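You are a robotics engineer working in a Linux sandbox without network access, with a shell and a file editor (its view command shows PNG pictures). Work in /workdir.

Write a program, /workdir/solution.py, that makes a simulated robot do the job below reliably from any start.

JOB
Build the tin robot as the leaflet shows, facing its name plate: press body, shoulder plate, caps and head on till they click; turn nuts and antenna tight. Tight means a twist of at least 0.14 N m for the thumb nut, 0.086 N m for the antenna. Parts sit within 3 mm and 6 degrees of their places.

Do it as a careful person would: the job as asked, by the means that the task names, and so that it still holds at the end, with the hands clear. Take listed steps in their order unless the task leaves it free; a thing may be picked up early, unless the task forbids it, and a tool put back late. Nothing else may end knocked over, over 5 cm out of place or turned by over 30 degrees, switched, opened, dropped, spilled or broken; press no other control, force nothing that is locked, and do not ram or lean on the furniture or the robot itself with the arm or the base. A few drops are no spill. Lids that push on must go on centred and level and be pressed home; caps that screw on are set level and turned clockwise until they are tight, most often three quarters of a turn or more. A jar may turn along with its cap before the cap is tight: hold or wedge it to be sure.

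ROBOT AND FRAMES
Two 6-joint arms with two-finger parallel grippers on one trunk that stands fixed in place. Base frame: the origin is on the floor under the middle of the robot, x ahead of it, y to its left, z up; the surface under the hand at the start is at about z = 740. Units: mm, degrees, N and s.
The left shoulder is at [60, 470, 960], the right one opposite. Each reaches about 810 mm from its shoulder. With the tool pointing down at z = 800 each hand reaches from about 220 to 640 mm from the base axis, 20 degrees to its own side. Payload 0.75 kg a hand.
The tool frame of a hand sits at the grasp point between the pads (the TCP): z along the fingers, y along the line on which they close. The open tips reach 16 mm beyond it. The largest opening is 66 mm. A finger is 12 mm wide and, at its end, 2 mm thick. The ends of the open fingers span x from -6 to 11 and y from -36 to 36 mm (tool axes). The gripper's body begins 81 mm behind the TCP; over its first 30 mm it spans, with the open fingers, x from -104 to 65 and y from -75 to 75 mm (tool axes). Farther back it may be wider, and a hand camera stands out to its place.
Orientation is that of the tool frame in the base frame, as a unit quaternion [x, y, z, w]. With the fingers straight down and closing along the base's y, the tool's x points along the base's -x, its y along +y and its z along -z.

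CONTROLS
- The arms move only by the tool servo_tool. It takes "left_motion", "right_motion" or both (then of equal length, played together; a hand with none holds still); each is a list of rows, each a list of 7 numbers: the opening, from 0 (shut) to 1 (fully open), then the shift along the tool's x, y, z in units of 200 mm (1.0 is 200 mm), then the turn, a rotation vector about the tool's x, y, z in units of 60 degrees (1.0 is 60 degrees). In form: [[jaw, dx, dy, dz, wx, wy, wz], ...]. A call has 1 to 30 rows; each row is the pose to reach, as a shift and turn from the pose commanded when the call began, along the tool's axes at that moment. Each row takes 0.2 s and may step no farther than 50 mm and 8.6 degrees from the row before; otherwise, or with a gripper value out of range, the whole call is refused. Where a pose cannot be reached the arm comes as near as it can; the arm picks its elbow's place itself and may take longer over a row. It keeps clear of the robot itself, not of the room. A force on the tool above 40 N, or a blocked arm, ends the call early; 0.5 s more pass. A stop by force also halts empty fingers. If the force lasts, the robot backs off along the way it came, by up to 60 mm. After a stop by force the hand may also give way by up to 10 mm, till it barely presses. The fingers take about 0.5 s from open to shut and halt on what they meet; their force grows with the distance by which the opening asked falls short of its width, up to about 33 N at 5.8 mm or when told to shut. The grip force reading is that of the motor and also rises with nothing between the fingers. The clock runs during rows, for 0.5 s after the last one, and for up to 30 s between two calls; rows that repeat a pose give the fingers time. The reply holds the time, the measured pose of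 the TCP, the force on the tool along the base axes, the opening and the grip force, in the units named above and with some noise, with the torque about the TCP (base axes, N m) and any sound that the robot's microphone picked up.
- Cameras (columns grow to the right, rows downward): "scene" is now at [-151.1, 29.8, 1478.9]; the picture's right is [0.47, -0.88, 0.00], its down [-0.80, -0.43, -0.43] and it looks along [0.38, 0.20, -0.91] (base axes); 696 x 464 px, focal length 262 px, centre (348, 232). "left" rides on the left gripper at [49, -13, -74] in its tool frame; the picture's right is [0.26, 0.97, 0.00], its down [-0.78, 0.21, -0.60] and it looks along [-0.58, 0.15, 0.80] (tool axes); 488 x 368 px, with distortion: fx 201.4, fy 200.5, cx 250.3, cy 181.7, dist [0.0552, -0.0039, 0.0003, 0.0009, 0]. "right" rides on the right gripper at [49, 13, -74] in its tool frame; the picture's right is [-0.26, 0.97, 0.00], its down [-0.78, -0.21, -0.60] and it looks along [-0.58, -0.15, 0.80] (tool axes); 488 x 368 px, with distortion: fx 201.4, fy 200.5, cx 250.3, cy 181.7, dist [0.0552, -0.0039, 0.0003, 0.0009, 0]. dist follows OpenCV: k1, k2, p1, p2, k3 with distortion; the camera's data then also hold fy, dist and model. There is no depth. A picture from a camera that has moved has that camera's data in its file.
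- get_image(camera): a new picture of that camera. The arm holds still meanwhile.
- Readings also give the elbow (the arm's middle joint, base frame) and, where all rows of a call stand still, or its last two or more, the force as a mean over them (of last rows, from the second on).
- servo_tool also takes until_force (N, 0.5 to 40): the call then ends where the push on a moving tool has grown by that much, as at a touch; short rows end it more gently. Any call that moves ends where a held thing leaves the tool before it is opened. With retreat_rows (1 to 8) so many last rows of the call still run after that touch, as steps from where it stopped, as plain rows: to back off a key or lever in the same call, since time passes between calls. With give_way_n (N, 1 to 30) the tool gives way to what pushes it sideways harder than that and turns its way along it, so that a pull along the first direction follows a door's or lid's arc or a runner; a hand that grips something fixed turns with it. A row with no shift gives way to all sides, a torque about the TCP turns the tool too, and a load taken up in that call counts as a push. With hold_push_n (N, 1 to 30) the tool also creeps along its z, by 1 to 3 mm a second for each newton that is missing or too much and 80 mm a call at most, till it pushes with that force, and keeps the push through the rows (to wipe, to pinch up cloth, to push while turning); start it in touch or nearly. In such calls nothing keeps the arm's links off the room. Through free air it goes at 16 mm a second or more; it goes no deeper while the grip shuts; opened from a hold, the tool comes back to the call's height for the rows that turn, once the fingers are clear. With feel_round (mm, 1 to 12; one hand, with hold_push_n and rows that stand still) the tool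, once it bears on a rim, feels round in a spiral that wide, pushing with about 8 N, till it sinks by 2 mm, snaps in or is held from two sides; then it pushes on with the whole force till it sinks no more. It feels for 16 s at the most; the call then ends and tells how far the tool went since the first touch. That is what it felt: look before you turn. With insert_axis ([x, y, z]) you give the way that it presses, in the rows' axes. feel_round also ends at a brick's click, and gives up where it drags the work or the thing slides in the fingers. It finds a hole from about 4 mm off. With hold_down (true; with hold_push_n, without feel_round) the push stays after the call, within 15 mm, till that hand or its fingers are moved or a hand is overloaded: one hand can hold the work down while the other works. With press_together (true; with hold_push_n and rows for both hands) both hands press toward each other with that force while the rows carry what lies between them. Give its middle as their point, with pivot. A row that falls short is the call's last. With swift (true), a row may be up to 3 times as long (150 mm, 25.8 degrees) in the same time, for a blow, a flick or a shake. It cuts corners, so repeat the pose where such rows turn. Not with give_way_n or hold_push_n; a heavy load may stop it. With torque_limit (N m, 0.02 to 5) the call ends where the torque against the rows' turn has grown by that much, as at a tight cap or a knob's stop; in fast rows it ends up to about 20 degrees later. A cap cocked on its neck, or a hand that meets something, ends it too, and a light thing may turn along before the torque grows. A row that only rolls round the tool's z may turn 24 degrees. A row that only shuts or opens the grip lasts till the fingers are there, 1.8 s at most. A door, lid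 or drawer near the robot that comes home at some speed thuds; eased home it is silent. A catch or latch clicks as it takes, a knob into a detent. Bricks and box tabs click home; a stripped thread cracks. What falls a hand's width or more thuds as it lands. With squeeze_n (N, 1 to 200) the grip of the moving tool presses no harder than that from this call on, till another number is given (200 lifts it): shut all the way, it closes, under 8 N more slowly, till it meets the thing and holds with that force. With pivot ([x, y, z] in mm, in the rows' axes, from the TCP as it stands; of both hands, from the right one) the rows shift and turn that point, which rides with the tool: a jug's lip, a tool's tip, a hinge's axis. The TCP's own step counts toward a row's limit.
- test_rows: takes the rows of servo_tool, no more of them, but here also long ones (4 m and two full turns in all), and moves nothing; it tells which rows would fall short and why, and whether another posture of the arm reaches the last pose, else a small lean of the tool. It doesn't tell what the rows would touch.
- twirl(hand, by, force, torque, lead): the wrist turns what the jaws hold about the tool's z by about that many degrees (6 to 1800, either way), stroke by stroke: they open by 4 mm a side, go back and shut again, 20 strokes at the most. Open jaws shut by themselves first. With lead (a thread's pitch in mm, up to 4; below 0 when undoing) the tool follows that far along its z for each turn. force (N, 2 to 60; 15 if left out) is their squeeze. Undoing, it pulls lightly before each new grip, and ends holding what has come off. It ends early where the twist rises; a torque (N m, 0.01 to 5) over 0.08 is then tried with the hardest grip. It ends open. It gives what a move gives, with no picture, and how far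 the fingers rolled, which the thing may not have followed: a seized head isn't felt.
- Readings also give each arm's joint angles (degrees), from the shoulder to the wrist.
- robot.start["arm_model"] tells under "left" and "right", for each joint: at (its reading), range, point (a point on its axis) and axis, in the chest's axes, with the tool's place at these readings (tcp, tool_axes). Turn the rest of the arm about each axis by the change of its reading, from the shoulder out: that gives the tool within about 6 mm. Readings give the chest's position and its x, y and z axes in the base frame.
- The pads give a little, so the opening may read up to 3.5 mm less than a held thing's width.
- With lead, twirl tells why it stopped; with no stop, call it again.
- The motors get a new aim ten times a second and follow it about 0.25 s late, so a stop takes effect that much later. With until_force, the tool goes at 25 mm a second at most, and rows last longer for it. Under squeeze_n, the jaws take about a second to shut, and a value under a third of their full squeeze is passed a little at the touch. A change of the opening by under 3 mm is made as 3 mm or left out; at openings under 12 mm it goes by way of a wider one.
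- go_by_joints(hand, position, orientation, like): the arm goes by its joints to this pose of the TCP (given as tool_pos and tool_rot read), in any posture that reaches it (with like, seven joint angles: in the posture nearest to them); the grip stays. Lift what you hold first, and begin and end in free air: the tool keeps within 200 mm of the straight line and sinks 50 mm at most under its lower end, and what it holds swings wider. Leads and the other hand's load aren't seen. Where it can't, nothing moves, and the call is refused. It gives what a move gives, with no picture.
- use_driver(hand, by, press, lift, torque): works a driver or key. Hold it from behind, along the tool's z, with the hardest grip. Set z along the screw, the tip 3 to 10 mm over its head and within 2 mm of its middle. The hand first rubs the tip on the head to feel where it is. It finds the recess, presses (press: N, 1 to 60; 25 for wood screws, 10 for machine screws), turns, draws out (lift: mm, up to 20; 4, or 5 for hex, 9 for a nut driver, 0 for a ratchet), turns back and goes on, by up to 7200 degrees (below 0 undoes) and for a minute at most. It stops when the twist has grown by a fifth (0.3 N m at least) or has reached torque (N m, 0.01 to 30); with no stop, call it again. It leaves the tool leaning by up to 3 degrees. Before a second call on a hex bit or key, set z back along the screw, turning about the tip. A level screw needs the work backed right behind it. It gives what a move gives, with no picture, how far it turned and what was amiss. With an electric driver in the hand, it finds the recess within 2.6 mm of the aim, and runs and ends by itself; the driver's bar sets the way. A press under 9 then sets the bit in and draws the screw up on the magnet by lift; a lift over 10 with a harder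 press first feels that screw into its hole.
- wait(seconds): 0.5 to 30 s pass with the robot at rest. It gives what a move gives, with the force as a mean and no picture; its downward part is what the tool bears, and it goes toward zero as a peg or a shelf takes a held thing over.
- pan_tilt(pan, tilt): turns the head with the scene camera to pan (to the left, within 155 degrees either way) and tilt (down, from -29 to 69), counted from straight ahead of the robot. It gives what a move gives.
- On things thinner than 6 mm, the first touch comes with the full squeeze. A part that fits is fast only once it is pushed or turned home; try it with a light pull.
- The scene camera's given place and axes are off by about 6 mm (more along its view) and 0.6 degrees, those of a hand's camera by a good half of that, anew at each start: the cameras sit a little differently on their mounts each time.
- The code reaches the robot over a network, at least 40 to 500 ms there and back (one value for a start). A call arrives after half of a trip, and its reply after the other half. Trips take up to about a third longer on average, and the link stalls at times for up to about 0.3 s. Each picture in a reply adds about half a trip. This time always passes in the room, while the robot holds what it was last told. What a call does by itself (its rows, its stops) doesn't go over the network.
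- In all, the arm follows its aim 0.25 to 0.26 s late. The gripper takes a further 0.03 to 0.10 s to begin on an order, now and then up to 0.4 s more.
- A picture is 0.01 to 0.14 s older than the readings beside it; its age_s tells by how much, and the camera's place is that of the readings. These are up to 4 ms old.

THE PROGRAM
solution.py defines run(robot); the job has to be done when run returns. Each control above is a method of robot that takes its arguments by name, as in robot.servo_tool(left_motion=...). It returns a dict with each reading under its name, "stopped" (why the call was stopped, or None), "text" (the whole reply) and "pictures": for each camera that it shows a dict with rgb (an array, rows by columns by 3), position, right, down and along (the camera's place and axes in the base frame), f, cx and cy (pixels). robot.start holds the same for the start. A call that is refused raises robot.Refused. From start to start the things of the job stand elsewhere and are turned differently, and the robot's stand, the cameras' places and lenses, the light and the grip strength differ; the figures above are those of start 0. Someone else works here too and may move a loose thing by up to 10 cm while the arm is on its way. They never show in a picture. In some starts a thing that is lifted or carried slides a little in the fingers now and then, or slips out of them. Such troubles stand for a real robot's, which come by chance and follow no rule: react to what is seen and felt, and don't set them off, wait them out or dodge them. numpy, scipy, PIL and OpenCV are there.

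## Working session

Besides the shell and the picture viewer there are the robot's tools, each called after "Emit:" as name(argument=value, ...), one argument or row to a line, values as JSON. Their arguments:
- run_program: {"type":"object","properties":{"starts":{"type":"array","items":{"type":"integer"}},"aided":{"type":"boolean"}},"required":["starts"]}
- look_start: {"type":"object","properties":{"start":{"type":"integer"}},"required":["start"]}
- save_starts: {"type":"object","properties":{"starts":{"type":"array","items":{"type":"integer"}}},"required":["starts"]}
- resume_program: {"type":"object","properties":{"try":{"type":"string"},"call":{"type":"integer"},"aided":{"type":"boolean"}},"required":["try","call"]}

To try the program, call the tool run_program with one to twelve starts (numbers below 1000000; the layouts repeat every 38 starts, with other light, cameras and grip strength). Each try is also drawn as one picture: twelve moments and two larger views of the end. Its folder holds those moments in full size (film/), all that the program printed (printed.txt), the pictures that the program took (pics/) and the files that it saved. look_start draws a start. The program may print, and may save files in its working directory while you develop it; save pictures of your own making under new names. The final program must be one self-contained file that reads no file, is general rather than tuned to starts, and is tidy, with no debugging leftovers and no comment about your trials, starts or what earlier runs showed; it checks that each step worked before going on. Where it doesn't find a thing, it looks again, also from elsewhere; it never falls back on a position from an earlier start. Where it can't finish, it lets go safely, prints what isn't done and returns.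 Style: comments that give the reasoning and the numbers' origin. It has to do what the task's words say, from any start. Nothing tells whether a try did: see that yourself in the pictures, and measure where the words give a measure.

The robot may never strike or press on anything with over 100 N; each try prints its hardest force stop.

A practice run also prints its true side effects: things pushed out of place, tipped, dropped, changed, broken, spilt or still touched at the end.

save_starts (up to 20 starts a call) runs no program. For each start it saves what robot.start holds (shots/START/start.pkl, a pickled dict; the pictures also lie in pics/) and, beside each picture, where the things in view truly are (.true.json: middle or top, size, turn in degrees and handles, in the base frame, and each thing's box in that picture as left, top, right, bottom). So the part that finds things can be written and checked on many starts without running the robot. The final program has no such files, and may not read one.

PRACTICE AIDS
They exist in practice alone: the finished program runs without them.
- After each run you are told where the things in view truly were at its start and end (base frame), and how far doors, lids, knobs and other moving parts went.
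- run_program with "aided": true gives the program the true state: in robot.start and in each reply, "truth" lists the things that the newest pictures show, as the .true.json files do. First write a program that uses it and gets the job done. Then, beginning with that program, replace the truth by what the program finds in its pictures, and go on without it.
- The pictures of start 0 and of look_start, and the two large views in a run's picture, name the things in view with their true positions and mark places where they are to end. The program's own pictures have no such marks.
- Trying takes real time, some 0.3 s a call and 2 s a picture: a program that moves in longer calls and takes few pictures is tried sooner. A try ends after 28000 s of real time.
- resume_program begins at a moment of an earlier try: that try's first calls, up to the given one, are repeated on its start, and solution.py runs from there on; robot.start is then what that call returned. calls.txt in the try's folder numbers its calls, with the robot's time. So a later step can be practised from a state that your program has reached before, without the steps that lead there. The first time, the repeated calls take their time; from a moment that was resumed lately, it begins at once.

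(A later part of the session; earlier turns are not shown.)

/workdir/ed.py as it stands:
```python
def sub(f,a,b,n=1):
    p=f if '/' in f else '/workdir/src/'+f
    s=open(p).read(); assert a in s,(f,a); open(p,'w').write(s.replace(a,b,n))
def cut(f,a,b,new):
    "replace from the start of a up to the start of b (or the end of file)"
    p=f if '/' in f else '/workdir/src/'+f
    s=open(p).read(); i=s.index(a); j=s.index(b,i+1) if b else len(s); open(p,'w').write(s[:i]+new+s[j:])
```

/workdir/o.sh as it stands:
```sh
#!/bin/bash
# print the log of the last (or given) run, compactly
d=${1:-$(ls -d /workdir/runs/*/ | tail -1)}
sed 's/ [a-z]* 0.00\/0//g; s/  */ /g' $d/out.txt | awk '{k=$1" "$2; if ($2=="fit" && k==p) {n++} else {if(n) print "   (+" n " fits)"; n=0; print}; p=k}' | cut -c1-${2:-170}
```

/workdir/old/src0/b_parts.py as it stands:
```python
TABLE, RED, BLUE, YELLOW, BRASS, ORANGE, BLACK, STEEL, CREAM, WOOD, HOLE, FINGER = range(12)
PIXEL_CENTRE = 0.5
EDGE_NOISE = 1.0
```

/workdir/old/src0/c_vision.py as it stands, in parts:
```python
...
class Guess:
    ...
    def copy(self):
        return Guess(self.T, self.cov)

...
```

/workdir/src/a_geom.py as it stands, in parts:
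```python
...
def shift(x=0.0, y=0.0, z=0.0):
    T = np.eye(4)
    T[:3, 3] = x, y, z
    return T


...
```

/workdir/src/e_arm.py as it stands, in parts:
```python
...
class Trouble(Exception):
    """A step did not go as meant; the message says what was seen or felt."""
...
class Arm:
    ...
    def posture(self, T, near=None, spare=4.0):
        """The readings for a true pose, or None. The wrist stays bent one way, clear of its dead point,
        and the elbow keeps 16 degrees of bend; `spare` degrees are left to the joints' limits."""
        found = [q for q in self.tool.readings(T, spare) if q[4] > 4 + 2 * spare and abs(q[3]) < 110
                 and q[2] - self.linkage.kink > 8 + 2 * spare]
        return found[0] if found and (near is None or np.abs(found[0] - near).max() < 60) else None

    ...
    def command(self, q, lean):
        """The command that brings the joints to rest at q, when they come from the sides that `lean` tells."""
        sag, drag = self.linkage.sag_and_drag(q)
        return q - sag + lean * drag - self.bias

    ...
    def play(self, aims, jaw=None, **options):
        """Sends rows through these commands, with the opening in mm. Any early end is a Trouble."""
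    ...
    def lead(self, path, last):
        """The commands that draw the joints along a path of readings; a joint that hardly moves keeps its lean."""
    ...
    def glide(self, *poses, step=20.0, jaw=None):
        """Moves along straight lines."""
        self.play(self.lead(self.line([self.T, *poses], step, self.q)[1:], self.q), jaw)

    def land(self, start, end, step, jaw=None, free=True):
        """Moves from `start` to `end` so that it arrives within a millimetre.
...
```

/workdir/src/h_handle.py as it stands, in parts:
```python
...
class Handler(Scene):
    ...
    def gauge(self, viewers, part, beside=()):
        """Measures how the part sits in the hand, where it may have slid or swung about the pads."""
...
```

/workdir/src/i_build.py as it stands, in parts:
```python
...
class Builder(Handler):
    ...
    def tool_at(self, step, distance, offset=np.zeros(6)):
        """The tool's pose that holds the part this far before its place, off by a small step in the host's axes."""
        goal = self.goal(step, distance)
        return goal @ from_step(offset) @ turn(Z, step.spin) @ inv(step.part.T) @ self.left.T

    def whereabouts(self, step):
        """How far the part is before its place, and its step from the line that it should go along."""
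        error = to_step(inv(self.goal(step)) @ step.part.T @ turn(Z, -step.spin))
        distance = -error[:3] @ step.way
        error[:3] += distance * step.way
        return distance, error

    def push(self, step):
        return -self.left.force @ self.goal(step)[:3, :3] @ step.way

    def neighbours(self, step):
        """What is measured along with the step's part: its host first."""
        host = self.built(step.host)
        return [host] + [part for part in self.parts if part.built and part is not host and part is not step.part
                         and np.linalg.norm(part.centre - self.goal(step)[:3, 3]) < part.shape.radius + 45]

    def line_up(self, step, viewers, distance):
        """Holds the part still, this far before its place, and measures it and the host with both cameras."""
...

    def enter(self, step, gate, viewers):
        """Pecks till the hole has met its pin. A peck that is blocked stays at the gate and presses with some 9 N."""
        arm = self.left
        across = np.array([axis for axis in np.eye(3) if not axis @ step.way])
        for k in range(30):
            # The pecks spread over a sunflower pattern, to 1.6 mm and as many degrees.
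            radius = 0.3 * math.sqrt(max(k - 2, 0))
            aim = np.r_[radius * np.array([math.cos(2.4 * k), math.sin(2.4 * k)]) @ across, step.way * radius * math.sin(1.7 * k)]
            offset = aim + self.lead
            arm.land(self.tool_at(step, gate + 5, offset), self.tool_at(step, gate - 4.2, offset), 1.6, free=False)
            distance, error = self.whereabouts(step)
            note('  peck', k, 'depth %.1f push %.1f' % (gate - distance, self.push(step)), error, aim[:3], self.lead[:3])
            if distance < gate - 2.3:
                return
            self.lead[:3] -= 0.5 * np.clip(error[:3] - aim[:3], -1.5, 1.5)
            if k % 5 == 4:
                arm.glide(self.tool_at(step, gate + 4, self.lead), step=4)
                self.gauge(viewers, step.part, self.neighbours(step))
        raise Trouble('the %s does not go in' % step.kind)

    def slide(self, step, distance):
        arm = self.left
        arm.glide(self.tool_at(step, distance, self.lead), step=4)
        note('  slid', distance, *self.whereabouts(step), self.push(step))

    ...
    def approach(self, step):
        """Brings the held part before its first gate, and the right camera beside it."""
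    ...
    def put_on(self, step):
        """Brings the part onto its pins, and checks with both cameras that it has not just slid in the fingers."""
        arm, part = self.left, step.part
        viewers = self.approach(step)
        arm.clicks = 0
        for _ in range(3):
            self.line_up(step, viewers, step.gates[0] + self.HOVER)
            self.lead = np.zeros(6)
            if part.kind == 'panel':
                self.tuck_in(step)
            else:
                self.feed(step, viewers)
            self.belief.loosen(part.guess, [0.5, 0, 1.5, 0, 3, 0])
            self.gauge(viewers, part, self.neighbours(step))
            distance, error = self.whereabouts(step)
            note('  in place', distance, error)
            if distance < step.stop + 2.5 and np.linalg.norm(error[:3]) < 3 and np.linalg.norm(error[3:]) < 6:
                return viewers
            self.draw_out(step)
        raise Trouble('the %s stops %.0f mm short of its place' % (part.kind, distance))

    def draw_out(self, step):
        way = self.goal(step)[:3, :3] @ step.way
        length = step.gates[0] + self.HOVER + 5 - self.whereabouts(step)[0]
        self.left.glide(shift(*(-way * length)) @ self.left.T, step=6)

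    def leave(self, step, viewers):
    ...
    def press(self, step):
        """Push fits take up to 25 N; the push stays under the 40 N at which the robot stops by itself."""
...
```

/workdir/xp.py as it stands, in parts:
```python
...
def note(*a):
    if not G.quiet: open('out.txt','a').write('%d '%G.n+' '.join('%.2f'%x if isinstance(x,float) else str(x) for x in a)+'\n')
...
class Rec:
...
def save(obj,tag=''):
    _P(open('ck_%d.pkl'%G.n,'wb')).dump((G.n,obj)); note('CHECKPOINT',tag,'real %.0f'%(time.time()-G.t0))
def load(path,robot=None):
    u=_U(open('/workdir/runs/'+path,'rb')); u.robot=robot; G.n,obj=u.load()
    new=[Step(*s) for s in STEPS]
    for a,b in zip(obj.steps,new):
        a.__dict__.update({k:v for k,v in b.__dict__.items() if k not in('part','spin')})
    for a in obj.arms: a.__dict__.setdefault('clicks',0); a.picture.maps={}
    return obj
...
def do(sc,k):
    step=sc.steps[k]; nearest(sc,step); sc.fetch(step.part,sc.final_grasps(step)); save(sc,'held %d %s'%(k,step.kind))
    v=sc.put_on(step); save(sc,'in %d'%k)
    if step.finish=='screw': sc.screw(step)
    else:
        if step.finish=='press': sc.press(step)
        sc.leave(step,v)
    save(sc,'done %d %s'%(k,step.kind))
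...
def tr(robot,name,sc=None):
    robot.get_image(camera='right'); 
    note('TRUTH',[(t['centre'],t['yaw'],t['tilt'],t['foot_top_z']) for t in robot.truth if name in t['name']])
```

View /workdir/v/a.png

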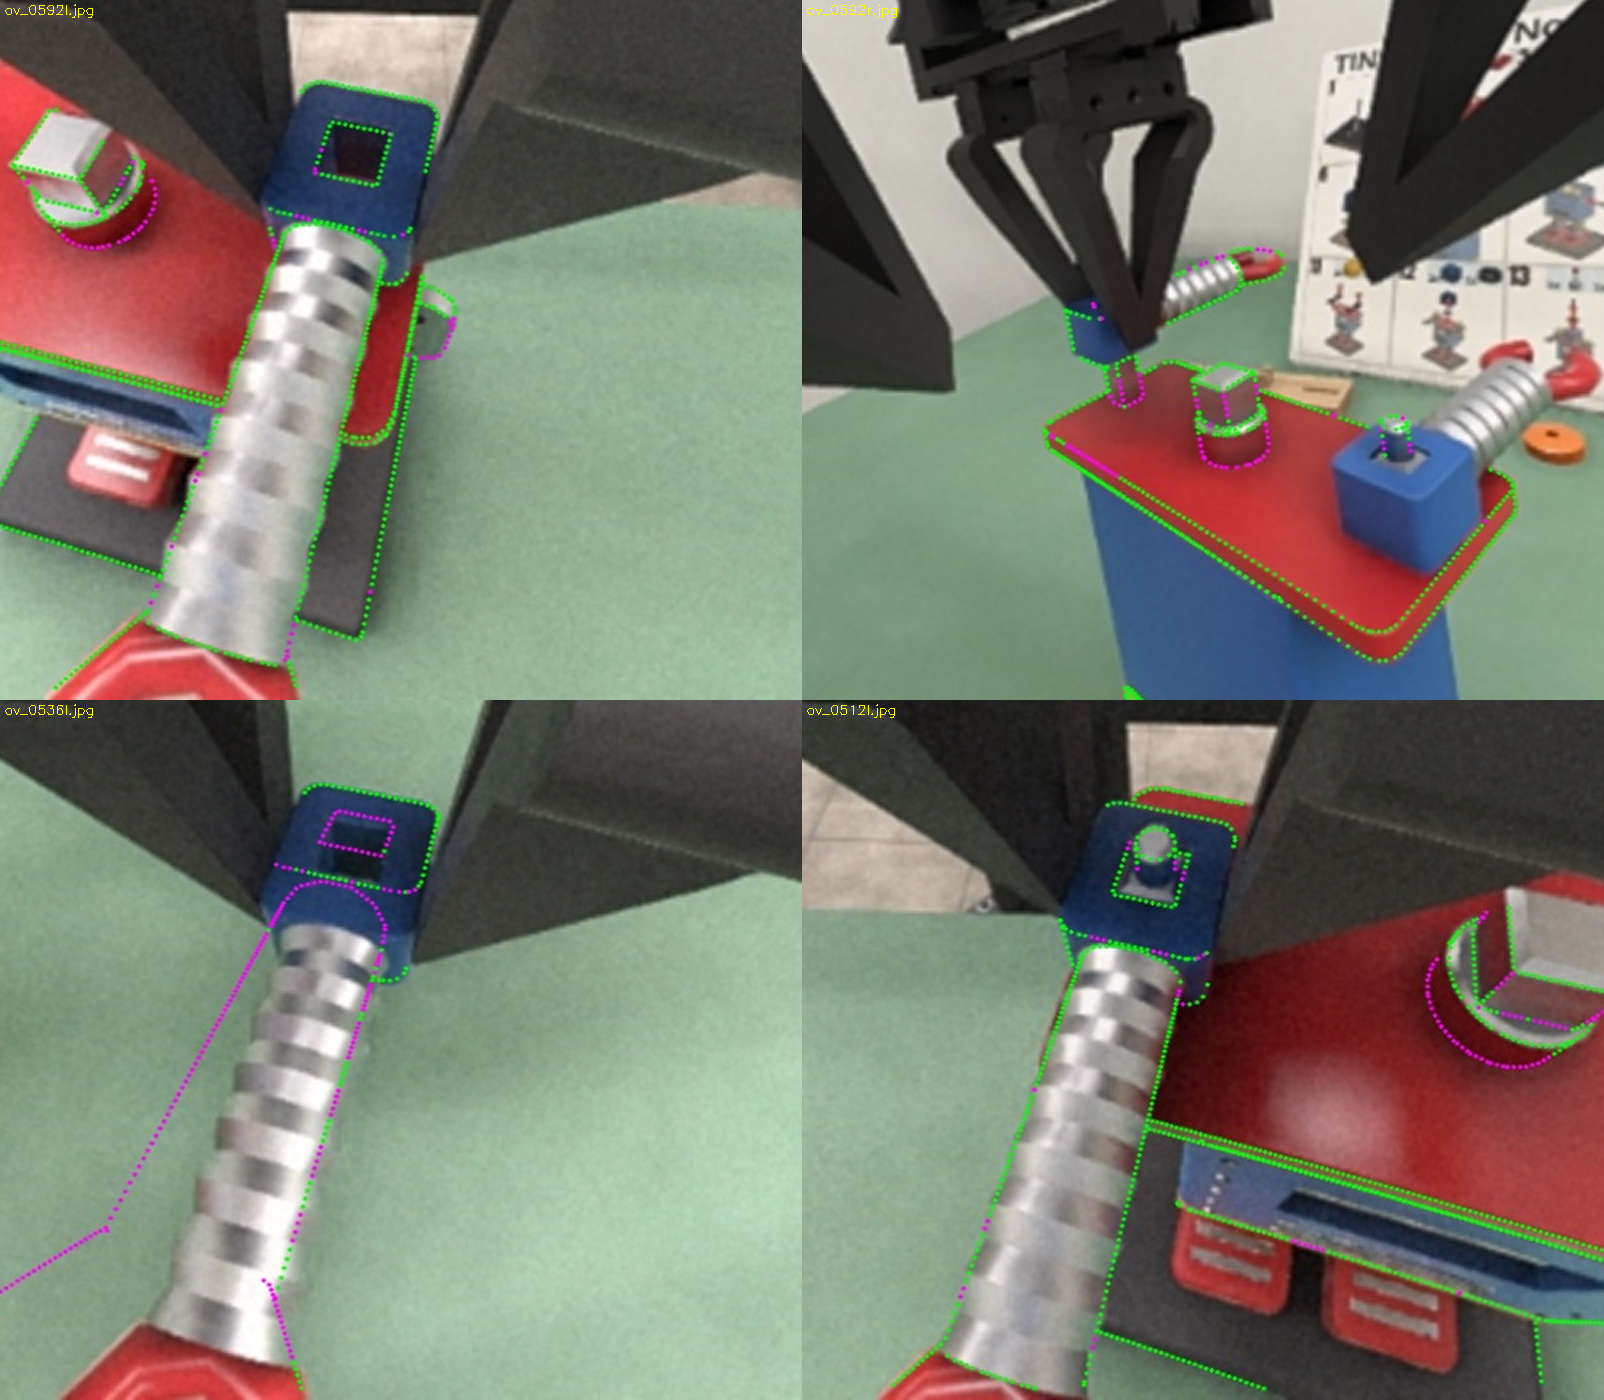

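```bash
cd /workdir; python - <<'E'
from ed import *
cut('i_build.py',"    def enter(self, step, gate, viewers):","    def slide(self",'''    def peck(self, step, gate):
        """Tries the gate straight on. A part that is blocked stays at the gate and presses with some 9 N."""
        self.left.land(self.tool_at(step, gate + 5, self.lead), self.tool_at(step, gate - 4.2, self.lead), 1.6, free=False)
        distance, error = self.whereabouts(step)
        note('  peck depth %.1f push %.1f' % (gate - distance, self.push(step)), error, self.lead[:3])
        if distance > gate - 2.3:
            self.lead[:3] = np.clip(self.lead[:3] - 0.5 * error[:3], -0.8, 0.8)
        return distance < gate - 2.3

    def scrub(self, step, gate):
        """Slides the blocked part round in widening circles, with a slight twist to and fro, till it sinks."""
        arm = self.left
        across = np.array([axis for axis in np.eye(3) if not axis @ step.way])
        blocked = self.whereabouts(step)[0]
        for radius in np.arange(0.5, 3.1, 0.5):
            angles = np.linspace(0, 2 * math.pi, 9 + int(5 * radius)) + 4 * radius
            path = [arm.posture(self.tool_at(step, blocked - 3, np.r_[
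                radius * np.array([math.cos(a), math.sin(a)]) @ across, step.way * 0.6 * radius * math.sin(3 * a)]), None, 0.5)
                for a in angles]
            if any(q is None for q in path):
                break
            leans = np.clip(np.gradient(path, axis=0) / 0.02, -1, 1)
            arm.play([arm.command(q, lean) for q, lean in zip(path, leans)])
            arm.lean = leans[-1]
            distance, error = self.whereabouts(step)
            note('  scrub', radius, 'depth %.1f push %.1f' % (blocked - distance, self.push(step)), error, arm.force)
            if distance < blocked - 1.3:
                self.lead[:3] = error[:3]
                return True
        return False

    def enter(self, step, gate, viewers):
        """Gets the hole onto its pin."""
        for _ in range(3):
            if self.peck(step, gate) or self.peck(step, gate) or self.scrub(step, gate):
                return
            self.lead = np.zeros(6)
            self.left.glide(self.tool_at(step, gate + 4), step=4)
            self.gauge(viewers, step.part, self.neighbours(step))
        raise Trouble('the %s does not go in' % step.kind)

''')
E
cat > solution.py <<'E'
import sys; sys.path.insert(0,'/workdir')
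from xp import *
def run(robot):
    robot=Rec(robot); sc=load('037_start4/ck_536.pkl',robot); L,R=sc.arms
    step=sc.steps[13]
    viewers=sc.approach(step); sc.line_up(step,viewers,step.gates[0]+7); save(sc,'lined')
    seat=step.seat.copy()
    for b in ((0,0),(-0.5,1),(2.8,0),(1,-1.8)):
        step.seat=shift(*b)@seat; note('BIAS',b); sc.lead=np.zeros(6)
        try:
            for gate in step.gates: sc.enter(step,gate,viewers)
            sc.slide(step,5)
        except Trouble as e: note(e)
        step.seat=seat; note('  at',*sc.whereabouts(step))
        sc.draw_out(step); sc.line_up(step,viewers,step.gates[0]+7)
E
```

```text
(no output)
```

Emit:
resume_program(
  try="037_start4",
  call=536,
  aided=true,
)

```text
start 4: the program ran to its end; ended at 1191 s after 58 calls; force stops 0; side effects: tin arm0 is still touched; picture: runs/038_start4/film.png
truly, at the start (base frame, mm): robot stand middle [473.0, 48.0, 790.0], turned 89.0 degrees; robot foot middle [609.0, 535.0, 748.0], turned 17.0 degrees; robot leg middle [460.0, 176.0, 763.0], turned -55.0 degrees; robot foot middle [472.0, 274.0, 748.0], turned 100.0 degrees; robot leg middle [596.0, 176.0, 763.0], turned -75.0 degrees; hip plate middle [346.0, 111.0, 745.0], turned -47.0 degrees; spring motor middle [315.0, 293.0, 757.0], turned 157.0 degrees; chest panel middle [631.0, 401.0, 761.0], turned -84.0 degrees; winding key middle [639.0, 328.0, 763.0], turned -84.0 degrees; robot arm middle [423.0, -224.0, 748.0], turned -83.0 degrees; robot arm middle [579.0, 4.0, 748.0], turned -1.0 degrees; neck ring middle [418.0, -162.0, 745.0], turned -12.0 degrees; crown disc middle [647.0, 157.0, 745.0], turned -103.0 degrees; thumb nut middle [406.0, 301.0, 747.0], turned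 54.0 degrees; thumb nut middle [534.0, 212.0, 747.0], turned -36.0 degrees; robot body middle [440.0, 504.0, 768.0], turned 105.0 degrees
truly, at the end (base frame, mm): robot stand middle [366.0, 178.0, 790.0], turned 78.0 degrees; robot foot middle [377.0, 198.0, 764.0], turned 78.0 degrees; robot leg middle [356.0, 158.0, 795.0], turned -109.0 degrees; robot foot middle [367.0, 155.0, 764.0], turned 78.0 degrees; robot leg middle [365.0, 201.0, 795.0], turned -132.0 degrees; hip plate middle [361.0, 179.0, 823.0], turned -102.0 degrees; winding key middle [365.0, 215.0, 869.0], turned 78.0 degrees; robot arm middle [404.0, 221.0, 938.0], turned 78.0 degrees; robot arm middle [383.0, 122.0, 909.0], turned 78.0 degrees; neck ring middle [418.0, -162.0, 745.0], turned -12.0 degrees; crown disc middle [647.0, 157.0, 745.0], turned -103.0 degrees; robot body middle [361.0, 179.0, 859.0], turned 78.0 degrees; shoulder plate middle [361.0, 179.0, 907.0], turned 78.0 degrees; shoulder cap middle [658.0, -227.0, 747.0], turned 142.0 degrees; robot head middle [360.0, -390.0, 761.0], turned -30.0 degrees; antenna middle [596.0, -112.0, 747.0], turned -21.0 degrees
```

```bash
cd /workdir; ./o.sh | grep -v " fit "
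```

```text
538 in hand [-0.08 2.14 2.73 -0.35 -0.2 1.54] 20.00
542 in hand [-0.05 2.17 2.87 -0.15 -0.33 1.39] 20.00
542 lined up 29.82 [-2.46 -0.1 0. 0.34 -0.21 -0.21] [0.22 0.19 0.26 0.46 0.67 0.18]
542 CHECKPOINT lined real 47
542 BIAS (0, 0)
543 peck depth 0.4 push 11.0 [-0.1 -1.14 0. -0.24 -0.1 0.08] [0. 0. 0.]
544 peck depth 3.8 push 2.0 [ 0.61 0.77 0. -0.12 -0.1 0.06] [0.05 0.57 0. ]
545 peck depth -0.7 push 12.0 [ 0.03 -0.05 0. -0.36 -0.11 -0.06] [0.05 0.57 0. ]
546 peck depth -0.7 push 13.2 [ 0.06 -0.02 0. -0.25 -0.2 -0.17] [0.04 0.6 0. ]
547 scrub 0.50 depth 0.3 push 2.8 [ 0.51 -1.75 0. -0.37 0.02 -0.07] [-2.9 2.6 2.8]
548 scrub 1.00 depth 0.6 push 3.7 [ 0.76 -1.73 0. -0.14 -0.09 0.52] [-3.6 3.3 3.7]
549 scrub 1.50 depth 1.3 push 0.1 [ 0.86 -0.74 0. -0.24 -0.09 0.27] [ 4.6 -3.1 0. ]
550 slid 5 3.74 [ 1.02 -0.28 0. 0.25 -0.16 0.01] 2.20
550 at 3.74 [ 1.02 -0.28 0. 0.25 -0.16 0.01]
553 in hand [-0.06 2.2 2.84 0.05 -0.34 1.15] 20.00
553 lined up 38.02 [-0.62 -0.91 0. 0.11 0.09 -0.18] [0.23 0.2 0.27 0.46 0.64 0.18]
556 in hand [-0.04 2.2 2.85 -0.04 -0.49 1.11] 20.00
556 lined up 30.87 [-2.62 0.18 0. -0.12 -0.04 0.22] [0.2 0.18 0.25 0.45 0.63 0.18]
559 in hand [-0.05 2.23 2.73 0.16 -0.56 1.07] 20.00
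559 lined up 29.92 [-1.05 -0.45 0. 0.41 -0.03 0.07] [0.19 0.17 0.24 0.45 0.62 0.17]
559 BIAS (-0.5, 1)
560 peck depth 4.1 push 2.3 [ 0.82 -1.14 0. -0.27 0.06 -0.08] [0. 0. 0.]
561 peck depth 0.1 push 12.5 [ 1.19 -0.64 0. -0.5 0.03 -0.21] [0. 0. 0.]
562 peck depth -0.4 push 12.5 [ 0.6 -0.47 0. -0.49 -0.06 0. ] [-0.6 0.32 0. ]
563 scrub 0.50 depth 0.6 push 3.2 [ 1.24 -1.48 0. -0.26 -0.15 -0. ] [-5.6 5.3 3.3]
564 scrub 1.00 depth 2.0 push 0.1 [ 1.39 -1.21 0. -0.15 -0.15 0.36] [-4.1 2.5 0.1]
565 slid 5 5.62 [ 1.67 -0.89 0. -0.04 0.09 0.09] 3.21
565 at 5.62 [ 1.17 0.11 0. -0.04 0.09 0.09]
568 in hand [-0.04 2.2 2.85 0.1 -0.37 0.95] 20.00
568 lined up 37.44 [ 1.24 0.13 0. -0.34 0.45 -0.03] [0.22 0.19 0.26 0.45 0.62 0.18]
571 in hand [-0.01 2.2 2.83 0.03 -0.5 0.88] 20.00
571 lined up 30.73 [-0.81 -0.76 0. -0.19 0. -0.33] [0.2 0.17 0.24 0.45 0.62 0.18]
571 BIAS (2.8, 0)
572 peck depth 4.1 push 2.4 [ 0. -0.15 0. -0.27 0.11 0.2 ] [0. 0. 0.]
573 peck depth 3.8 push 2.1 [-0.95 0.26 0. 0.06 0.17 -0.07] [0. 0. 0.]
574 slid 5 5.15 [-1.04 -0.06 0. -0.15 0.14 -0.08] 2.81
574 at 5.15 [ 1.76 -0.06 0. -0.15 0.14 -0.08]
577 in hand [ 0.01 2.22 2.82 0.24 -0.57 0.83] 20.00
577 lined up 36.44 [ 0.18 -0.64 0. -0.24 0.09 -0.15] [0.22 0.19 0.26 0.44 0.62 0.18]
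580 in hand [ 0.03 2.23 2.81 0.19 -0.65 0.8 ] 20.00
580 lined up 30.78 [-0.53 -0.22 0. -0.2 0.07 -0.16] [0.2 0.17 0.24 0.45 0.62 0.18]
580 BIAS (1, -1.8)
581 peck depth 0.1 push 12.9 [-0.45 -0.34 0. 0.11 0.19 0.01] [0. 0. 0.]
582 peck depth 3.8 push 1.9 [ 0.23 0.4 0. -0.11 0.05 -0.1 ] [0.23 0.17 0. ]
583 peck depth -0.4 push 13.2 [-0.53 0.03 0. -0.12 0.05 0.24] [0.23 0.17 0. ]
584 peck depth -0.6 push 10.9 [ 0.57 0.03 0. -0.22 0.04 -0. ] [0.49 0.16 0. ]
585 scrub 0.50 depth 0.1 push 2.9 [ 0.25 0.37 0. 0.12 -0.02 -0.12] [-5.5 5.4 3. ]
586 scrub 1.00 depth 0.3 push 5.7 [ 0.16 0.31 0. 0.01 -0.04 0.34] [-6.8 5.7 5.8]
587 scrub 1.50 depth 3.3 push -0.3 [ 0.46 1. 0. 0.14 -0.16 0.45] [ 2.6 -3.7 -0.3]
588 slid 5 4.03 [-0.11 1.54 0. 0.23 0.09 -0.16] 2.90
588 at 4.03 [ 0.89 -0.26 0. 0.23 0.09 -0.16]
591 in hand [-0. 2.22 2.84 0.24 -0.48 0.75] 20.00
591 lined up 37.62 [-0.56 -0.7 0. -0.08 0.48 -0.16] [0.22 0.19 0.26 0.44 0.62 0.18]
594 in hand [-0.01 2.25 2.79 0.27 -0.55 0.73] 20.00
594 lined up 29.87 [-1.38 -0.54 0. 0.15 0.02 0.11] [0.2 0.17 0.24 0.45 0.62 0.18]
```

```bash
cd /workdir; sed -i 's/s \* 51/s * 52/g' src/b_parts.py src/i_build.py; sed -i 's/self.tool_at(step, blocked - 3, np.r_/self.tool_at(step, blocked - 3.8, np.r_/; s/if distance < blocked - 1.3:/if distance < blocked - 1.5:/' src/i_build.py; cat > solution.py <<'E'
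import sys; sys.path.insert(0,'/workdir')
from xp import *
def run(robot):
    robot=Rec(robot); sc=load('037_start4/ck_536.pkl',robot); L,R=sc.arms
    step=sc.steps[13]; sc.leave(step,sc.put_on(step)); save(sc,'done 13')
    for k,n in ((14,'cap'),(15,'cap'),(16,'ring'),(17,'head'),(18,'crown'),(19,'antenna')):
        do(sc,k); tr(robot,n)
E
```

```text
(no output)
```

Emit:
resume_program(
  try="037_start4",
  call=536,
  aided=true,
)

```text
start 4: the program crashed; ended at 1521 s after 212 calls; force stops 0; side effects: tin head is still touched; picture: runs/039_start4/film.png
truly, at the start (base frame, mm): robot stand middle [473.0, 48.0, 790.0], turned 89.0 degrees; robot foot middle [609.0, 535.0, 748.0], turned 17.0 degrees; robot leg middle [460.0, 176.0, 763.0], turned -55.0 degrees; robot foot middle [472.0, 274.0, 748.0], turned 100.0 degrees; robot leg middle [596.0, 176.0, 763.0], turned -75.0 degrees; hip plate middle [346.0, 111.0, 745.0], turned -47.0 degrees; spring motor middle [315.0, 293.0, 757.0], turned 157.0 degrees; chest panel middle [631.0, 401.0, 761.0], turned -84.0 degrees; winding key middle [639.0, 328.0, 763.0], turned -84.0 degrees; robot arm middle [423.0, -224.0, 748.0], turned -83.0 degrees; robot arm middle [579.0, 4.0, 748.0], turned -1.0 degrees; neck ring middle [418.0, -162.0, 745.0], turned -12.0 degrees; crown disc middle [647.0, 157.0, 745.0], turned -103.0 degrees; thumb nut middle [406.0, 301.0, 747.0], turned 54.0 degrees; thumb nut middle [534.0, 212.0, 747.0], turned -36.0 degrees; robot body middle [440.0, 504.0, 768.0], turned 105.0 degrees
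truly, at the end (base frame, mm): robot stand middle [366.0, 178.0, 790.0], turned 78.0 degrees; robot foot middle [377.0, 198.0, 764.0], turned 78.0 degrees; robot leg middle [356.0, 158.0, 795.0], turned -109.0 degrees; robot foot middle [367.0, 155.0, 764.0], turned 78.0 degrees; robot leg middle [365.0, 201.0, 795.0], turned -132.0 degrees; hip plate middle [361.0, 179.0, 823.0], turned -102.0 degrees; robot arm middle [404.0, 221.0, 909.0], turned 77.0 degrees; robot arm middle [383.0, 122.0, 909.0], turned 78.0 degrees; neck ring middle [360.0, 179.0, 906.0], turned -72.0 degrees; crown disc middle [647.0, 157.0, 745.0], turned -103.0 degrees; robot body middle [361.0, 179.0, 859.0], turned 78.0 degrees; shoulder plate middle [361.0, 179.0, 907.0], turned 78.0 degrees; shoulder cap middle [351.0, 129.0, 925.0], turned 49.0 degrees; shoulder cap middle [371.0, 229.0, 925.0], turned 145.0 degrees; robot head middle [360.0, 179.0, 963.0], turned 78.0 degrees; slotted parts holder middle [636.0, 362.0, 753.0], turned -83.0 degrees
Traceback (most recent call last):
  File "solution.py", line 7, in run
    do(sc,k); tr(robot,n)
    ~~^^^^^^
  File "/workdir/xp.py", line 82, in do
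    v=sc.put_on(step); save(sc,'in %d'%k)
  File "/workdir/src/i_build.py", line 311, in put_on
    raise Trouble('the %s stops %.0f mm short of its place' % (part.kind, distance))
dev.Trouble: the head stops 6 mm short of its place
```

```bash
cd /workdir; ./o.sh
```

```text
538 fit l arm 0.73/108 shoulder 0.74/184 stand 0.85/41 body 0.85/25 key 0.56/13 jump 1.0
538 in hand [-0.04 2.16 2.71 -0.34 -0.35 1.54] 20.00
542 fit lr arm 0.74/136 shoulder 0.73/413 stand 0.84/66 hip 0.83/35 body 0.86/65 key 0.55/15 jump 1.6
542 in hand [-0.03 2.15 2.84 -0.26 -0.43 1.42] 20.00
542 lined up 29.67 [-1.6 -0.73 0. 0.09 -0.02 -0.02] [0.22 0.19 0.27 0.47 0.67 0.18]
543 peck depth 4.3 push 2.3 [-0.41 0.88 0. 0.21 0.07 -0.03] [0. 0. 0.]
544 peck depth 3.6 push 2.0 [ 0.11 0.12 0. -0.12 -0.05 -0.16] [0. 0. 0.]
545 slid -1.50 0.34 [ 0.13 -0.03 0. -0.22 -0.04 -0.09] 4.10
547 fit lr arm 0.73/128 shoulder 0.68/429 stand 0.83/54 hip 0.84/32 body 0.82/109 key 0.38/12 jump 2.0
547 in hand [-0.03 2.14 2.61 -0.28 -0.19 1.24] 20.00
547 in place 0.24 [-1.11 -0.13 0. -0.18 0.36 -0.25]
551 fit lr arm 0.78/142 shoulder 0.74/395 stand 0.85/48 hip 0.84/30 body 0.86/59 key 0.54/13 jump 2.2
551 placed arm 0.78 0.50 [-1.08 -0.07 0. 0.03 -0.25 -0.26]
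552 CHECKPOINT done 13 real 43
552 move cap right [0. 0. 6.5] 135 -10 [ 534. -101. 747.84] [305. 15. 740.]
555 fit r cap 0.85/34 jump 0.2
556 grasp miss [-0.17 1.76 -0.72 0.25 -0.05 -0.06] [-7.1 -7. 2.8] [ 0.12 -0.05 0.11 -0.13 -0.02 0.21]
559 fit r cap 0.84/30 jump 1.5
559 in hand [-0.71 -0.65 -0.98 -0.51 0.29 -0.04] 19.80
561 fit r cap 0.85/30 jump 0.3
561 in hand [-0.59 -0.54 -1.06 -0.76 0.57 -0.02] 19.80
562 set down miss [-1.05 2.77 0.27 0.03 -0.15 -0.04] [0.8 0.8 4.9]
564 move cap left [0. 0. 6.5] 15 0 [302.97 17.17 747.84] False
567 fit l cap 0.86/31 jump 0.3
568 grasp miss [ 1.43 -0.06 0.92 0.05 0.13 0.11] [-0.1 0.3 1.9] [ 0. -0.01 0.17 0.08 -0.24 -0.09]
571 fit l cap 0.84/30 jump 0.8
571 in hand [ 0.69 -2.5 2.12 -1. -0.18 0.04] 19.50
571 CHECKPOINT held 14 cap real 77
573 fit l cap 0.86/29 shoulder 0.82/207 arm 0.67/62 jump 1.3
573 in hand [ 0.69 -2.49 1.81 -0.89 -0.23 0.05] 19.50
577 fit lr cap 0.86/37 shoulder 0.80/347 stand 0.80/29 arm 0.68/102 body 0.86/65 jump 1.7
577 in hand [ 0.62 -2.3 2.15 -1.05 -0.36 0.07] 19.50
577 lined up 14.25 [-0.7 -0.11 0. -0.04 0.22 0.13] [0.26 0.35 0.54 2.08 1.7 1.09]
578 peck depth 0.7 push 6.6 [ 0.61 0.71 0. 0.24 -0.01 0.2 ] [0. 0. 0.]
579 peck depth -0.5 push 12.4 [-0.88 -1.15 0. -0.18 0.04 -0.04] [-0.3 -0.35 0. ]
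580 scrub 0.50 depth -0.1 push 2.3 [-0.4 -0.88 0. -0.26 -0.03 -0.05] [-3.6 6.5 2.4]
581 scrub 1.00 depth -0.1 push 3.2 [-0.71 -1.51 0. -0.18 0.06 0.19] [-6.6 5.4 3.3]
582 scrub 1.50 depth 0.1 push 0.1 [ 0.56 -0.17 0. -0.26 -0.03 0.36] [ 2.8 -4. 0.1]
583 scrub 2.00 depth 3.7 push -1.1 [ 1.2 1.12 0. -0.09 -0.04 0.76] [-3.6 5.5 -1.1]
584 slid -1.50 1.49 [ 1.05 0.43 0. -0.15 -0.11 -0.14] 10.70
586 fit lr cap 0.86/38 shoulder 0.79/359 stand 0.78/27 arm 0.67/78 body 0.85/65 jump 2.0
586 in hand [ 0.61 -2.23 2.14 -0.2 -0.23 0.12] 19.50
586 in place 1.61 [ 0.7 -0.16 0. -0.31 -1. -0.1 ]
586 CHECKPOINT in 14 real 148
587 press 14 1.38 [ 1.11 0.78 0. -0.03 -0.73 -0.41] [ 0.4 -0.5 16.1]
588 >> servo_tool heard: snap
588 press 21 0.61 [ 1.51 1.25 0. -0.21 -0.42 -0.26] [ 2.2 -0.6 18.8]
593 fit lr cap 0.84/41 shoulder 0.79/315 stand 0.83/60 arm 0.70/88 body 0.86/65 jump 1.3
593 placed cap 0.84 0.21 [ 0.57 0.08 0. 0.02 -0. -0.08]
594 CHECKPOINT done 14 cap real 172
595 TRUTH [([351.0, 129.0, 925.0], 49.0, 0, [917.0, 932.0]), ([658.0, -227.0, 747.0], 142.0, 0, [740.0, 754.0])]
595 move cap right [0. 0. 6.5] 120 -20 [ 640. -215. 747.84] [305. 15. 740.]
598 fit r cap 0.84/34 jump 1.6
600 fit r cap 0.84/37 jump 0.7
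601 grasp miss [-0.26 2.04 -0.94 0.1 -0.14 -0.2 ] [-10.3 -5.2 2.5] [ 0.19 -0.14 0.23 -0.19 -0.13 0.25]
604 fit r cap 0.67/29 jump 1.3
604 in hand [-0.29 0.11 -2.13 0.36 0.29 0.01] 19.50
606 fit r cap 0.83/29 jump 0.7
606 in hand [ 0.13 0.37 -2.66 0.39 0.31 0.02] 19.50
607 set down miss [-1.1 1.16 -0.82 -0.15 -0.13 -0.04] [ 0.3 -3.2 6.1]
609 move cap left [0. 0. 6.5] 345 0 [304.14 16.15 747.84] False
612 fit l cap 0.85/31 jump 0.4
613 grasp miss [ 0.34 0.03 -0.13 0.05 0.31 0.23] [ 0.6 -0.1 2. ] [-0.02 0.01 0.07 0.15 -0.11 -0.14]
616 fit l cap 0.84/31 jump 1.1
616 in hand [ 0.16 0.66 0.11 -0.79 0.48 -0.05] 19.50
616 CHECKPOINT held 15 cap real 206
618 fit l cap 0.84/31 shoulder 0.74/109 stand 0.84/28 arm 0.73/58 key 0.82/13 jump 1.5
618 in hand [ 0.13 0.71 0.24 -0.92 0.76 -0.04] 19.50
622 fit lr cap 0.86/42 shoulder 0.75/263 stand 0.84/29 arm 0.73/101 body 0.85/25 key 0.80/14 jump 2.2
622 in hand [ 0.22 0.87 0.49 -1.12 0.48 0.01] 19.50
622 lined up 15.08 [-0.5 -1.04 0. -0.59 0.15 0.06] [0.22 0.35 0.42 2.11 1.44 1.1 ]
623 peck depth 1.2 push 8.1 [-0.62 0.24 0. -0.15 0.06 0.09] [0. 0. 0.]
624 peck depth 0.1 push 12.5 [-0.3 -1.4 0. -0.15 0.07 0.24] [ 0.31 -0.12 0. ]
625 scrub 0.50 depth -0.1 push 4.2 [-0.46 -1.62 0. -0.73 0.26 0.07] [-4.7 3.6 4.2]
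626 scrub 1.00 depth 1.5 push 4.5 [-0.43 0.3 0. 0.17 0.08 0.17] [-6.4 3.6 4.6]
627 scrub 1.50 depth 1.3 push 1.1 [-0.58 0.45 0. -0.15 0.07 0.08] [ 3. -4.1 1.1]
628 scrub 2.00 depth 4.4 push -1.7 [-0.27 1.83 0. 0.11 -0.17 0.82] [-4.4 5.2 -1.7]
629 slid -1.50 1.06 [-0.47 0.64 0. -0.04 -0.17 -0.09] 10.31
631 fit lr cap 0.84/44 shoulder 0.73/276 stand 0.85/32 arm 0.72/99 body 0.85/24 key 0.74/17 jump 2.6
631 in hand [ 0.27 0.77 0.26 -1.46 0.57 -0.04] 19.50
631 in place 0.87 [-1.33 -0.21 0. -0.12 0.26 -0.07]
631 CHECKPOINT in 15 real 275
632 press 14 0.29 [-0.22 1.09 0. -0.1 -0.2 -0.48] [ 0.3 0.5 13.5]
633 >> servo_tool heard: snap
633 press 21 -0.49 [-0.14 1.33 0. -0.01 -0.28 -0.33] [ 0. 0.9 16.4]
638 fit lr cap 0.85/51 shoulder 0.75/267 stand 0.85/25 arm 0.74/96 body 0.84/25 key 0.82/10 jump 1.7
638 placed cap 0.85 0.15 [-0.93 0.03 0. -0.03 0.03 -0.06]
639 CHECKPOINT done 15 cap real 296
640 TRUTH [([350.0, 129.0, 925.0], 49.0, 0, [917.0, 932.0]), ([371.0, 229.0, 925.0], 145.0, 0, [917.0, 932.0])]
640 move ring right [0. 0. 6.] 150 0 [ 418. -162. 745.3] [320. 30. 740.]
643 fit r ring 0.69/87 jump 0.4
644 grasp miss [-0.39 1.83 1.02 -0.24 0.12 0.04] [1. 0.3 1.8] [ 0.23 -0.08 0.17 -0.1 -0.09 0.25]
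647 fit r ring 0.67/101 jump 1.0
647 in hand [-0.15 -0.18 0.72 -0.54 0.8 0.02] 28.90
649 fit r ring 0.65/99 jump 0.6
649 in hand [-0.09 -0.13 0.39 -0.96 0.65 0. ] 28.90
650 set down miss [ 2.6 -1.76 0.25 0.56 0.47 -0.03] [ -4.1 -10.5 7.8]
652 move ring left [0. 0. 6.] 75 0 [318.11 27.31 745.3 ] False
655 fit l ring 0.72/87 jump 0.2
656 grasp miss [ 0.06 -0.99 0.82 0.04 0.28 0.01] [ 0.5 -1.3 2. ] [ 0.01 0.03 -0.03 0.12 -0.05 -0.1 ]
659 fit l ring 0.66/98 jump 0.9
659 in hand [-0.29 0.06 0.59 -0.19 0.94 -0.01] 28.10
659 CHECKPOINT held 16 ring real 326
661 fit l ring 0.67/99 shoulder 0.76/118 stand 0.86/40 arm 0.66/72 arm 0.79/20 cap 0.85/15 cap 0.85/47 jump 1.9
661 in hand [-0.2 0.01 0.39 -0.5 1.05 0.04] 28.10
665 fit lr ring 0.67/120 shoulder 0.72/217 stand 0.84/79 hip 0.84/64 arm 0.63/99 arm 0.71/80 body 0.86/97 cap 0.86/49 cap 0.86/65 jump 2.4
665 in hand [-0.1 -0.12 0.47 -0.8 0.45 0.06] 28.10
665 lined up 25.90 [-0.49 -0.1 0. -0.03 0.62 -0.05] [0.25 0.17 0.32 0.77 0.78 1.02]
666 peck depth 0.3 push 11.8 [-1. -0.1 0. -0.21 0.15 -0.12] [0. 0. 0.]
667 peck depth 0.8 push 9.8 [-0.16 -0.4 0. -0.06 -0.05 0.03] [0.5 0.05 0. ]
668 scrub 0.50 depth 4.6 push -1.9 [-0.9 0.86 0. 0.29 -0.13 0.1 ] [-4.7 4.1 -1.9]
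669 peck depth -0.5 push 12.7 [-0.36 0.41 0. -0.11 -0.15 0. ] [-0.9 0.86 0. ]
670 peck depth -0.7 push 14.1 [-0.23 -0.44 0. -0.05 -0.04 0. ] [-0.72 0.66 0. ]
671 scrub 0.50 depth 0.4 push 2.7 [ 0.49 -0.02 0. 0.09 -0.01 0.17] [-5.8 6.4 2.8]
672 scrub 1.00 depth 4.7 push 1.6 [ 0.22 0.85 0. 0.57 -0.31 0.17] [-3.9 3.4 1.6]
673 slid -1.50 -0.01 [ 0.79 0.6 0. 0.39 -0.18 0.06] 6.50
675 fit lr ring 0.59/98 shoulder 0.80/209 stand 0.84/77 hip 0.83/65 arm 0.50/103 arm 0.71/89 body 0.85/92 cap 0.85/57 cap 0.85/57 jump 2.8
   (+14 fits)
675 in hand [ 0.14 -0.33 -0.06 0.73 0.38 0.28] 28.10
675 in place -0.72 [-0.32 -0.48 0. -1.02 -0.77 0.28]
675 CHECKPOINT in 16 real 399
679 fit lr ring 0.64/118 shoulder 0.80/220 stand 0.85/73 hip 0.84/66 arm 0.66/108 arm 0.75/90 body 0.85/93 cap 0.85/59 cap 0.86/67 jump 1.9
679 placed ring 0.64 -0.15 [-0.17 -0.4 0. -0.02 0.01 0.1 ]
680 CHECKPOINT done 16 ring real 434
681 TRUTH [([361.0, 179.0, 906.0], -72.0, 0, [901.0, 911.0])]
681 move head right [ 0. 0. 20.3] 0 -50 [ 367. -392. 760.8] [335. 30. 740.]
684 fit r head 0.78/147 jump 0.9
686 fit r head 0.78/155 jump 0.8
687 grasp miss [-0.29 1.72 0.1 -0.34 -0.09 -0.17] [-2.9 -0.1 3. ] [ 0.22 -0.06 0.14 0.02 -0.14 0.13]
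690 fit r head 0.81/133 jump 1.1
690 in hand [-0.09 0.37 -0.43 0.71 0.17 -0.78] 53.00
693 fit r head 0.80/132 jump 0.8
693 in hand [-0.22 0.04 -0.6 0.81 0.4 -1.19] 53.00
694 set down miss [-1.1 -0.5 0.47 0.26 -0.25 -0.19] [-4.6 -6.9 4.3]
696 move head left [ 0. 0. 28.] 0 0 [334.69 31.16 767.4 ] False
699 fit l head 0.81/137 jump 0.7
700 grasp miss [-0.9 -0.26 0.92 0.1 -0.1 0.17] [1. 0.3 2.1] [ 0.05 0.06 -0. 0.11 -0.11 -0.15]
703 fit l head 0.80/178 jump 0.6
703 in hand [-1.26 0.26 2.22 0.65 -0.36 0.15] 41.10
703 CHECKPOINT held 17 head real 474
706 fit l head 0.81/179 shoulder 0.85/54 stand 0.83/36 arm 0.08/0 arm 0.66/37 cap 0.83/23 jump 1.2
706 in hand [-1.53 0.11 2.26 0.33 0.2 0.32] 41.10
710 fit lr head 0.80/262 shoulder 0.79/138 stand 0.84/67 hip 0.83/57 arm 0.71/6 arm 0.67/93 ring 0.51/26 body 0.86/36 cap 0.85/57 cap 0.80/7 jump 1.8
710 in hand [-1.61 0.12 2.42 0.35 0.33 0.39] 41.10
710 lined up 16.50 [-1.33 1.79 0. 0.25 0.2 0.11] [0.18 0.18 0.25 0.24 0.24 0.21]
711 peck depth 1.7 push 6.0 [ 0.09 -0.96 0. -0.17 -0.16 0.03] [0. 0. 0.]
712 peck depth 1.8 push 6.8 [ 0.13 -1.06 0. -0.4 0.06 -0.07] [-0.04 0.48 0. ]
713 scrub 0.50 depth 0.4 push 4.4 [ 0.21 -1.04 0. -0.17 -0.16 0.11] [-6.1 6.5 4.5]
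714 scrub 1.00 depth 0.4 push 2.9 [ 0.28 -1.16 0. -0.07 -0.07 0.34] [-6.7 6. 3. ]
715 scrub 1.50 depth 0.3 push -0.3 [ 0.43 -0.84 0. -0.34 0.16 0.09] [ 3.4 -3.9 -0.3]
716 scrub 2.00 depth 0.7 push 1.1 [ 0.2 -0.63 0. -0.67 0.1 1.39] [-2.1 4.6 1.1]
717 scrub 2.50 depth 1.9 push 1.2 [ 0.14 -0.81 0. -0.07 -0.25 1.39] [-7.2 7.4 1.3]
718 slid -1.50 5.67 [ 0.11 -1.21 0. -0.17 0.16 0.33] 13.29
720 fit lr head 0.77/257 shoulder 0.81/134 stand 0.85/64 hip 0.83/60 arm 0.51/5 arm 0.70/91 ring 0.29/6 body 0.85/38 cap 0.85/57 cap 0.86/15 jump 2.9
720 in hand [-1.58 0.16 2.37 0.43 0.28 0.44] 41.10
720 in place 5.73 [-0.36 -0.07 0. 0.02 0.17 0.32]
723 fit lr head 0.79/260 shoulder 0.77/144 stand 0.83/63 hip 0.83/60 arm 0.75/20 arm 0.70/91 ring 0.57/26 body 0.86/38 cap 0.83/52 cap 0.18/1 jump 2.3
723 in hand [-1.6 0.12 2.49 0.4 0.26 0.41] 41.10
723 lined up 25.52 [ 0.18 -0.96 0. -0.23 0.49 0.31] [0.19 0.18 0.23 0.24 0.23 0.2 ]
726 fit lr head 0.79/262 shoulder 0.77/142 stand 0.84/63 hip 0.83/61 arm 0.82/10 arm 0.71/94 ring 0.55/26 body 0.86/39 cap 0.84/54 cap 0.59/5 jump 1.6
726 in hand [-1.54 0.14 2.35 0.4 0.24 0.4 ] 41.10
726 lined up 16.94 [-0.51 0.81 0. 0.22 -0.05 0.08] [0.18 0.17 0.22 0.24 0.23 0.2 ]
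727 peck depth 1.0 push 4.7 [-0.06 -0.57 0. -0.28 0.08 0.11] [0. 0. 0.]
728 peck depth 1.6 push 6.7 [-0.2 -0.67 0. -0.35 -0.01 0.11] [0.03 0.28 0. ]
729 scrub 0.50 depth 0.1 push 3.6 [-0.06 -0.65 0. -0.46 0.22 -0.04] [-4.1 5.2 3.6]
730 scrub 1.00 depth 0.3 push 3.5 [-0.11 -0.78 0. -0.13 0.08 0.13] [-4.4 3.1 3.5]
731 scrub 1.50 depth 0.2 push -0.5 [ 0. -0.53 0. -0.47 0.38 0.11] [ 4.3 -4.4 -0.5]
732 scrub 2.00 depth 0.5 push 3.0 [-0.06 -0.59 0. -0.48 0.06 1.02] [-3.1 4.5 3. ]
733 scrub 2.50 depth 1.6 push 2.4 [ 0.16 -0.62 0. 0.13 -0.15 1.59] [-6.9 6.1 2.5]
734 slid -1.50 5.36 [-0.12 -0.81 0. -0.27 0.07 0.26] 14.89
736 fit lr head 0.77/254 shoulder 0.82/133 stand 0.85/64 hip 0.83/62 arm 0.46/5 arm 0.70/90 ring 0.30/6 body 0.86/38 cap 0.84/57 cap 0.85/16 jump 1.6
736 in hand [-1.26 0.17 2.41 0.44 -0.4 0.47] 41.10
736 in place 5.46 [-0.35 -0. 0. -0.16 -0.52 0.25]
739 fit lr head 0.79/260 shoulder 0.77/145 stand 0.83/64 hip 0.82/63 arm 0.78/19 arm 0.71/92 ring 0.56/26 body 0.86/38 cap 0.85/54 cap 0.13/1 jump 1.7
739 in hand [-1.19 0.05 2.38 0.19 -0.47 0.36] 41.10
739 lined up 24.49 [ 0.6 -0.16 0. -0.58 -0.47 0.15] [0.18 0.17 0.22 0.24 0.22 0.2 ]
742 fit lr head 0.79/262 shoulder 0.75/144 stand 0.84/65 hip 0.83/63 arm 0.78/10 arm 0.68/93 ring 0.55/26 body 0.86/38 cap 0.84/54 cap 0.61/5 jump 1.5
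742 in hand [-1.22 0.08 2.44 0.26 -0.46 0.42] 41.10
742 lined up 17.52 [-0.1 0.18 0. 0.32 -0.12 0.3 ] [0.17 0.17 0.22 0.24 0.22 0.2 ]
743 peck depth 1.3 push 7.1 [-0.01 -0.74 0. -0.37 0. -0.18] [0. 0. 0.]
744 peck depth 3.1 push 5.5 [ 0.13 -0.46 0. -0.22 0.31 0.14] [0.01 0.37 0. ]
745 slid -1.50 5.65 [ 0.01 -1.09 0. -0.56 0.45 0.13] 14.10
747 fit lr head 0.78/255 shoulder 0.82/134 stand 0.84/67 hip 0.83/63 arm 0.48/5 arm 0.70/97 ring 0.27/5 body 0.85/37 cap 0.85/58 cap 0.86/16 jump 2.0
747 in hand [-1.22 0.13 2.41 0.36 -0.49 0.43] 41.10
747 in place 5.55 [-0.37 -0.06 0. -0.35 0.41 0.19]
```

```bash
cd /workdir; python - <<'E'
from ed import *
sub('i_build.py',"""        distance, error = self.whereabouts(step)
        note('  peck depth""","""        if 0.5 < gate - self.whereabouts(step)[0] < 2.3:
            # It is on a chamfer or in a tight hole, and gets twice the push.
            self.left.glide(self.tool_at(step, gate - 8, self.lead), step=2)
        distance, error = self.whereabouts(step)
        note('  peck depth""")
sub('i_build.py',"""            if distance < step.stop + 2.5 and""","""            enough = step.gates[-1] - 3 if step.finish == 'press' else step.stop + 2.5
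            if distance < enough and""")
E
cat > solution.py <<'E'
import sys; sys.path.insert(0,'/workdir')
from xp import *
def run(robot):
    robot=Rec(robot); sc=load('039_start4/ck_703.pkl',robot); L,R=sc.arms
    step=sc.steps[17]; v=sc.put_on(step); save(sc,'in'); sc.press(step); sc.leave(step,v); save(sc,'done 17'); tr(robot,'head')
    for k,n in ((18,'crown'),(19,'antenna')):
        do(sc,k); tr(robot,n)
E
```

```text
(no output)
```

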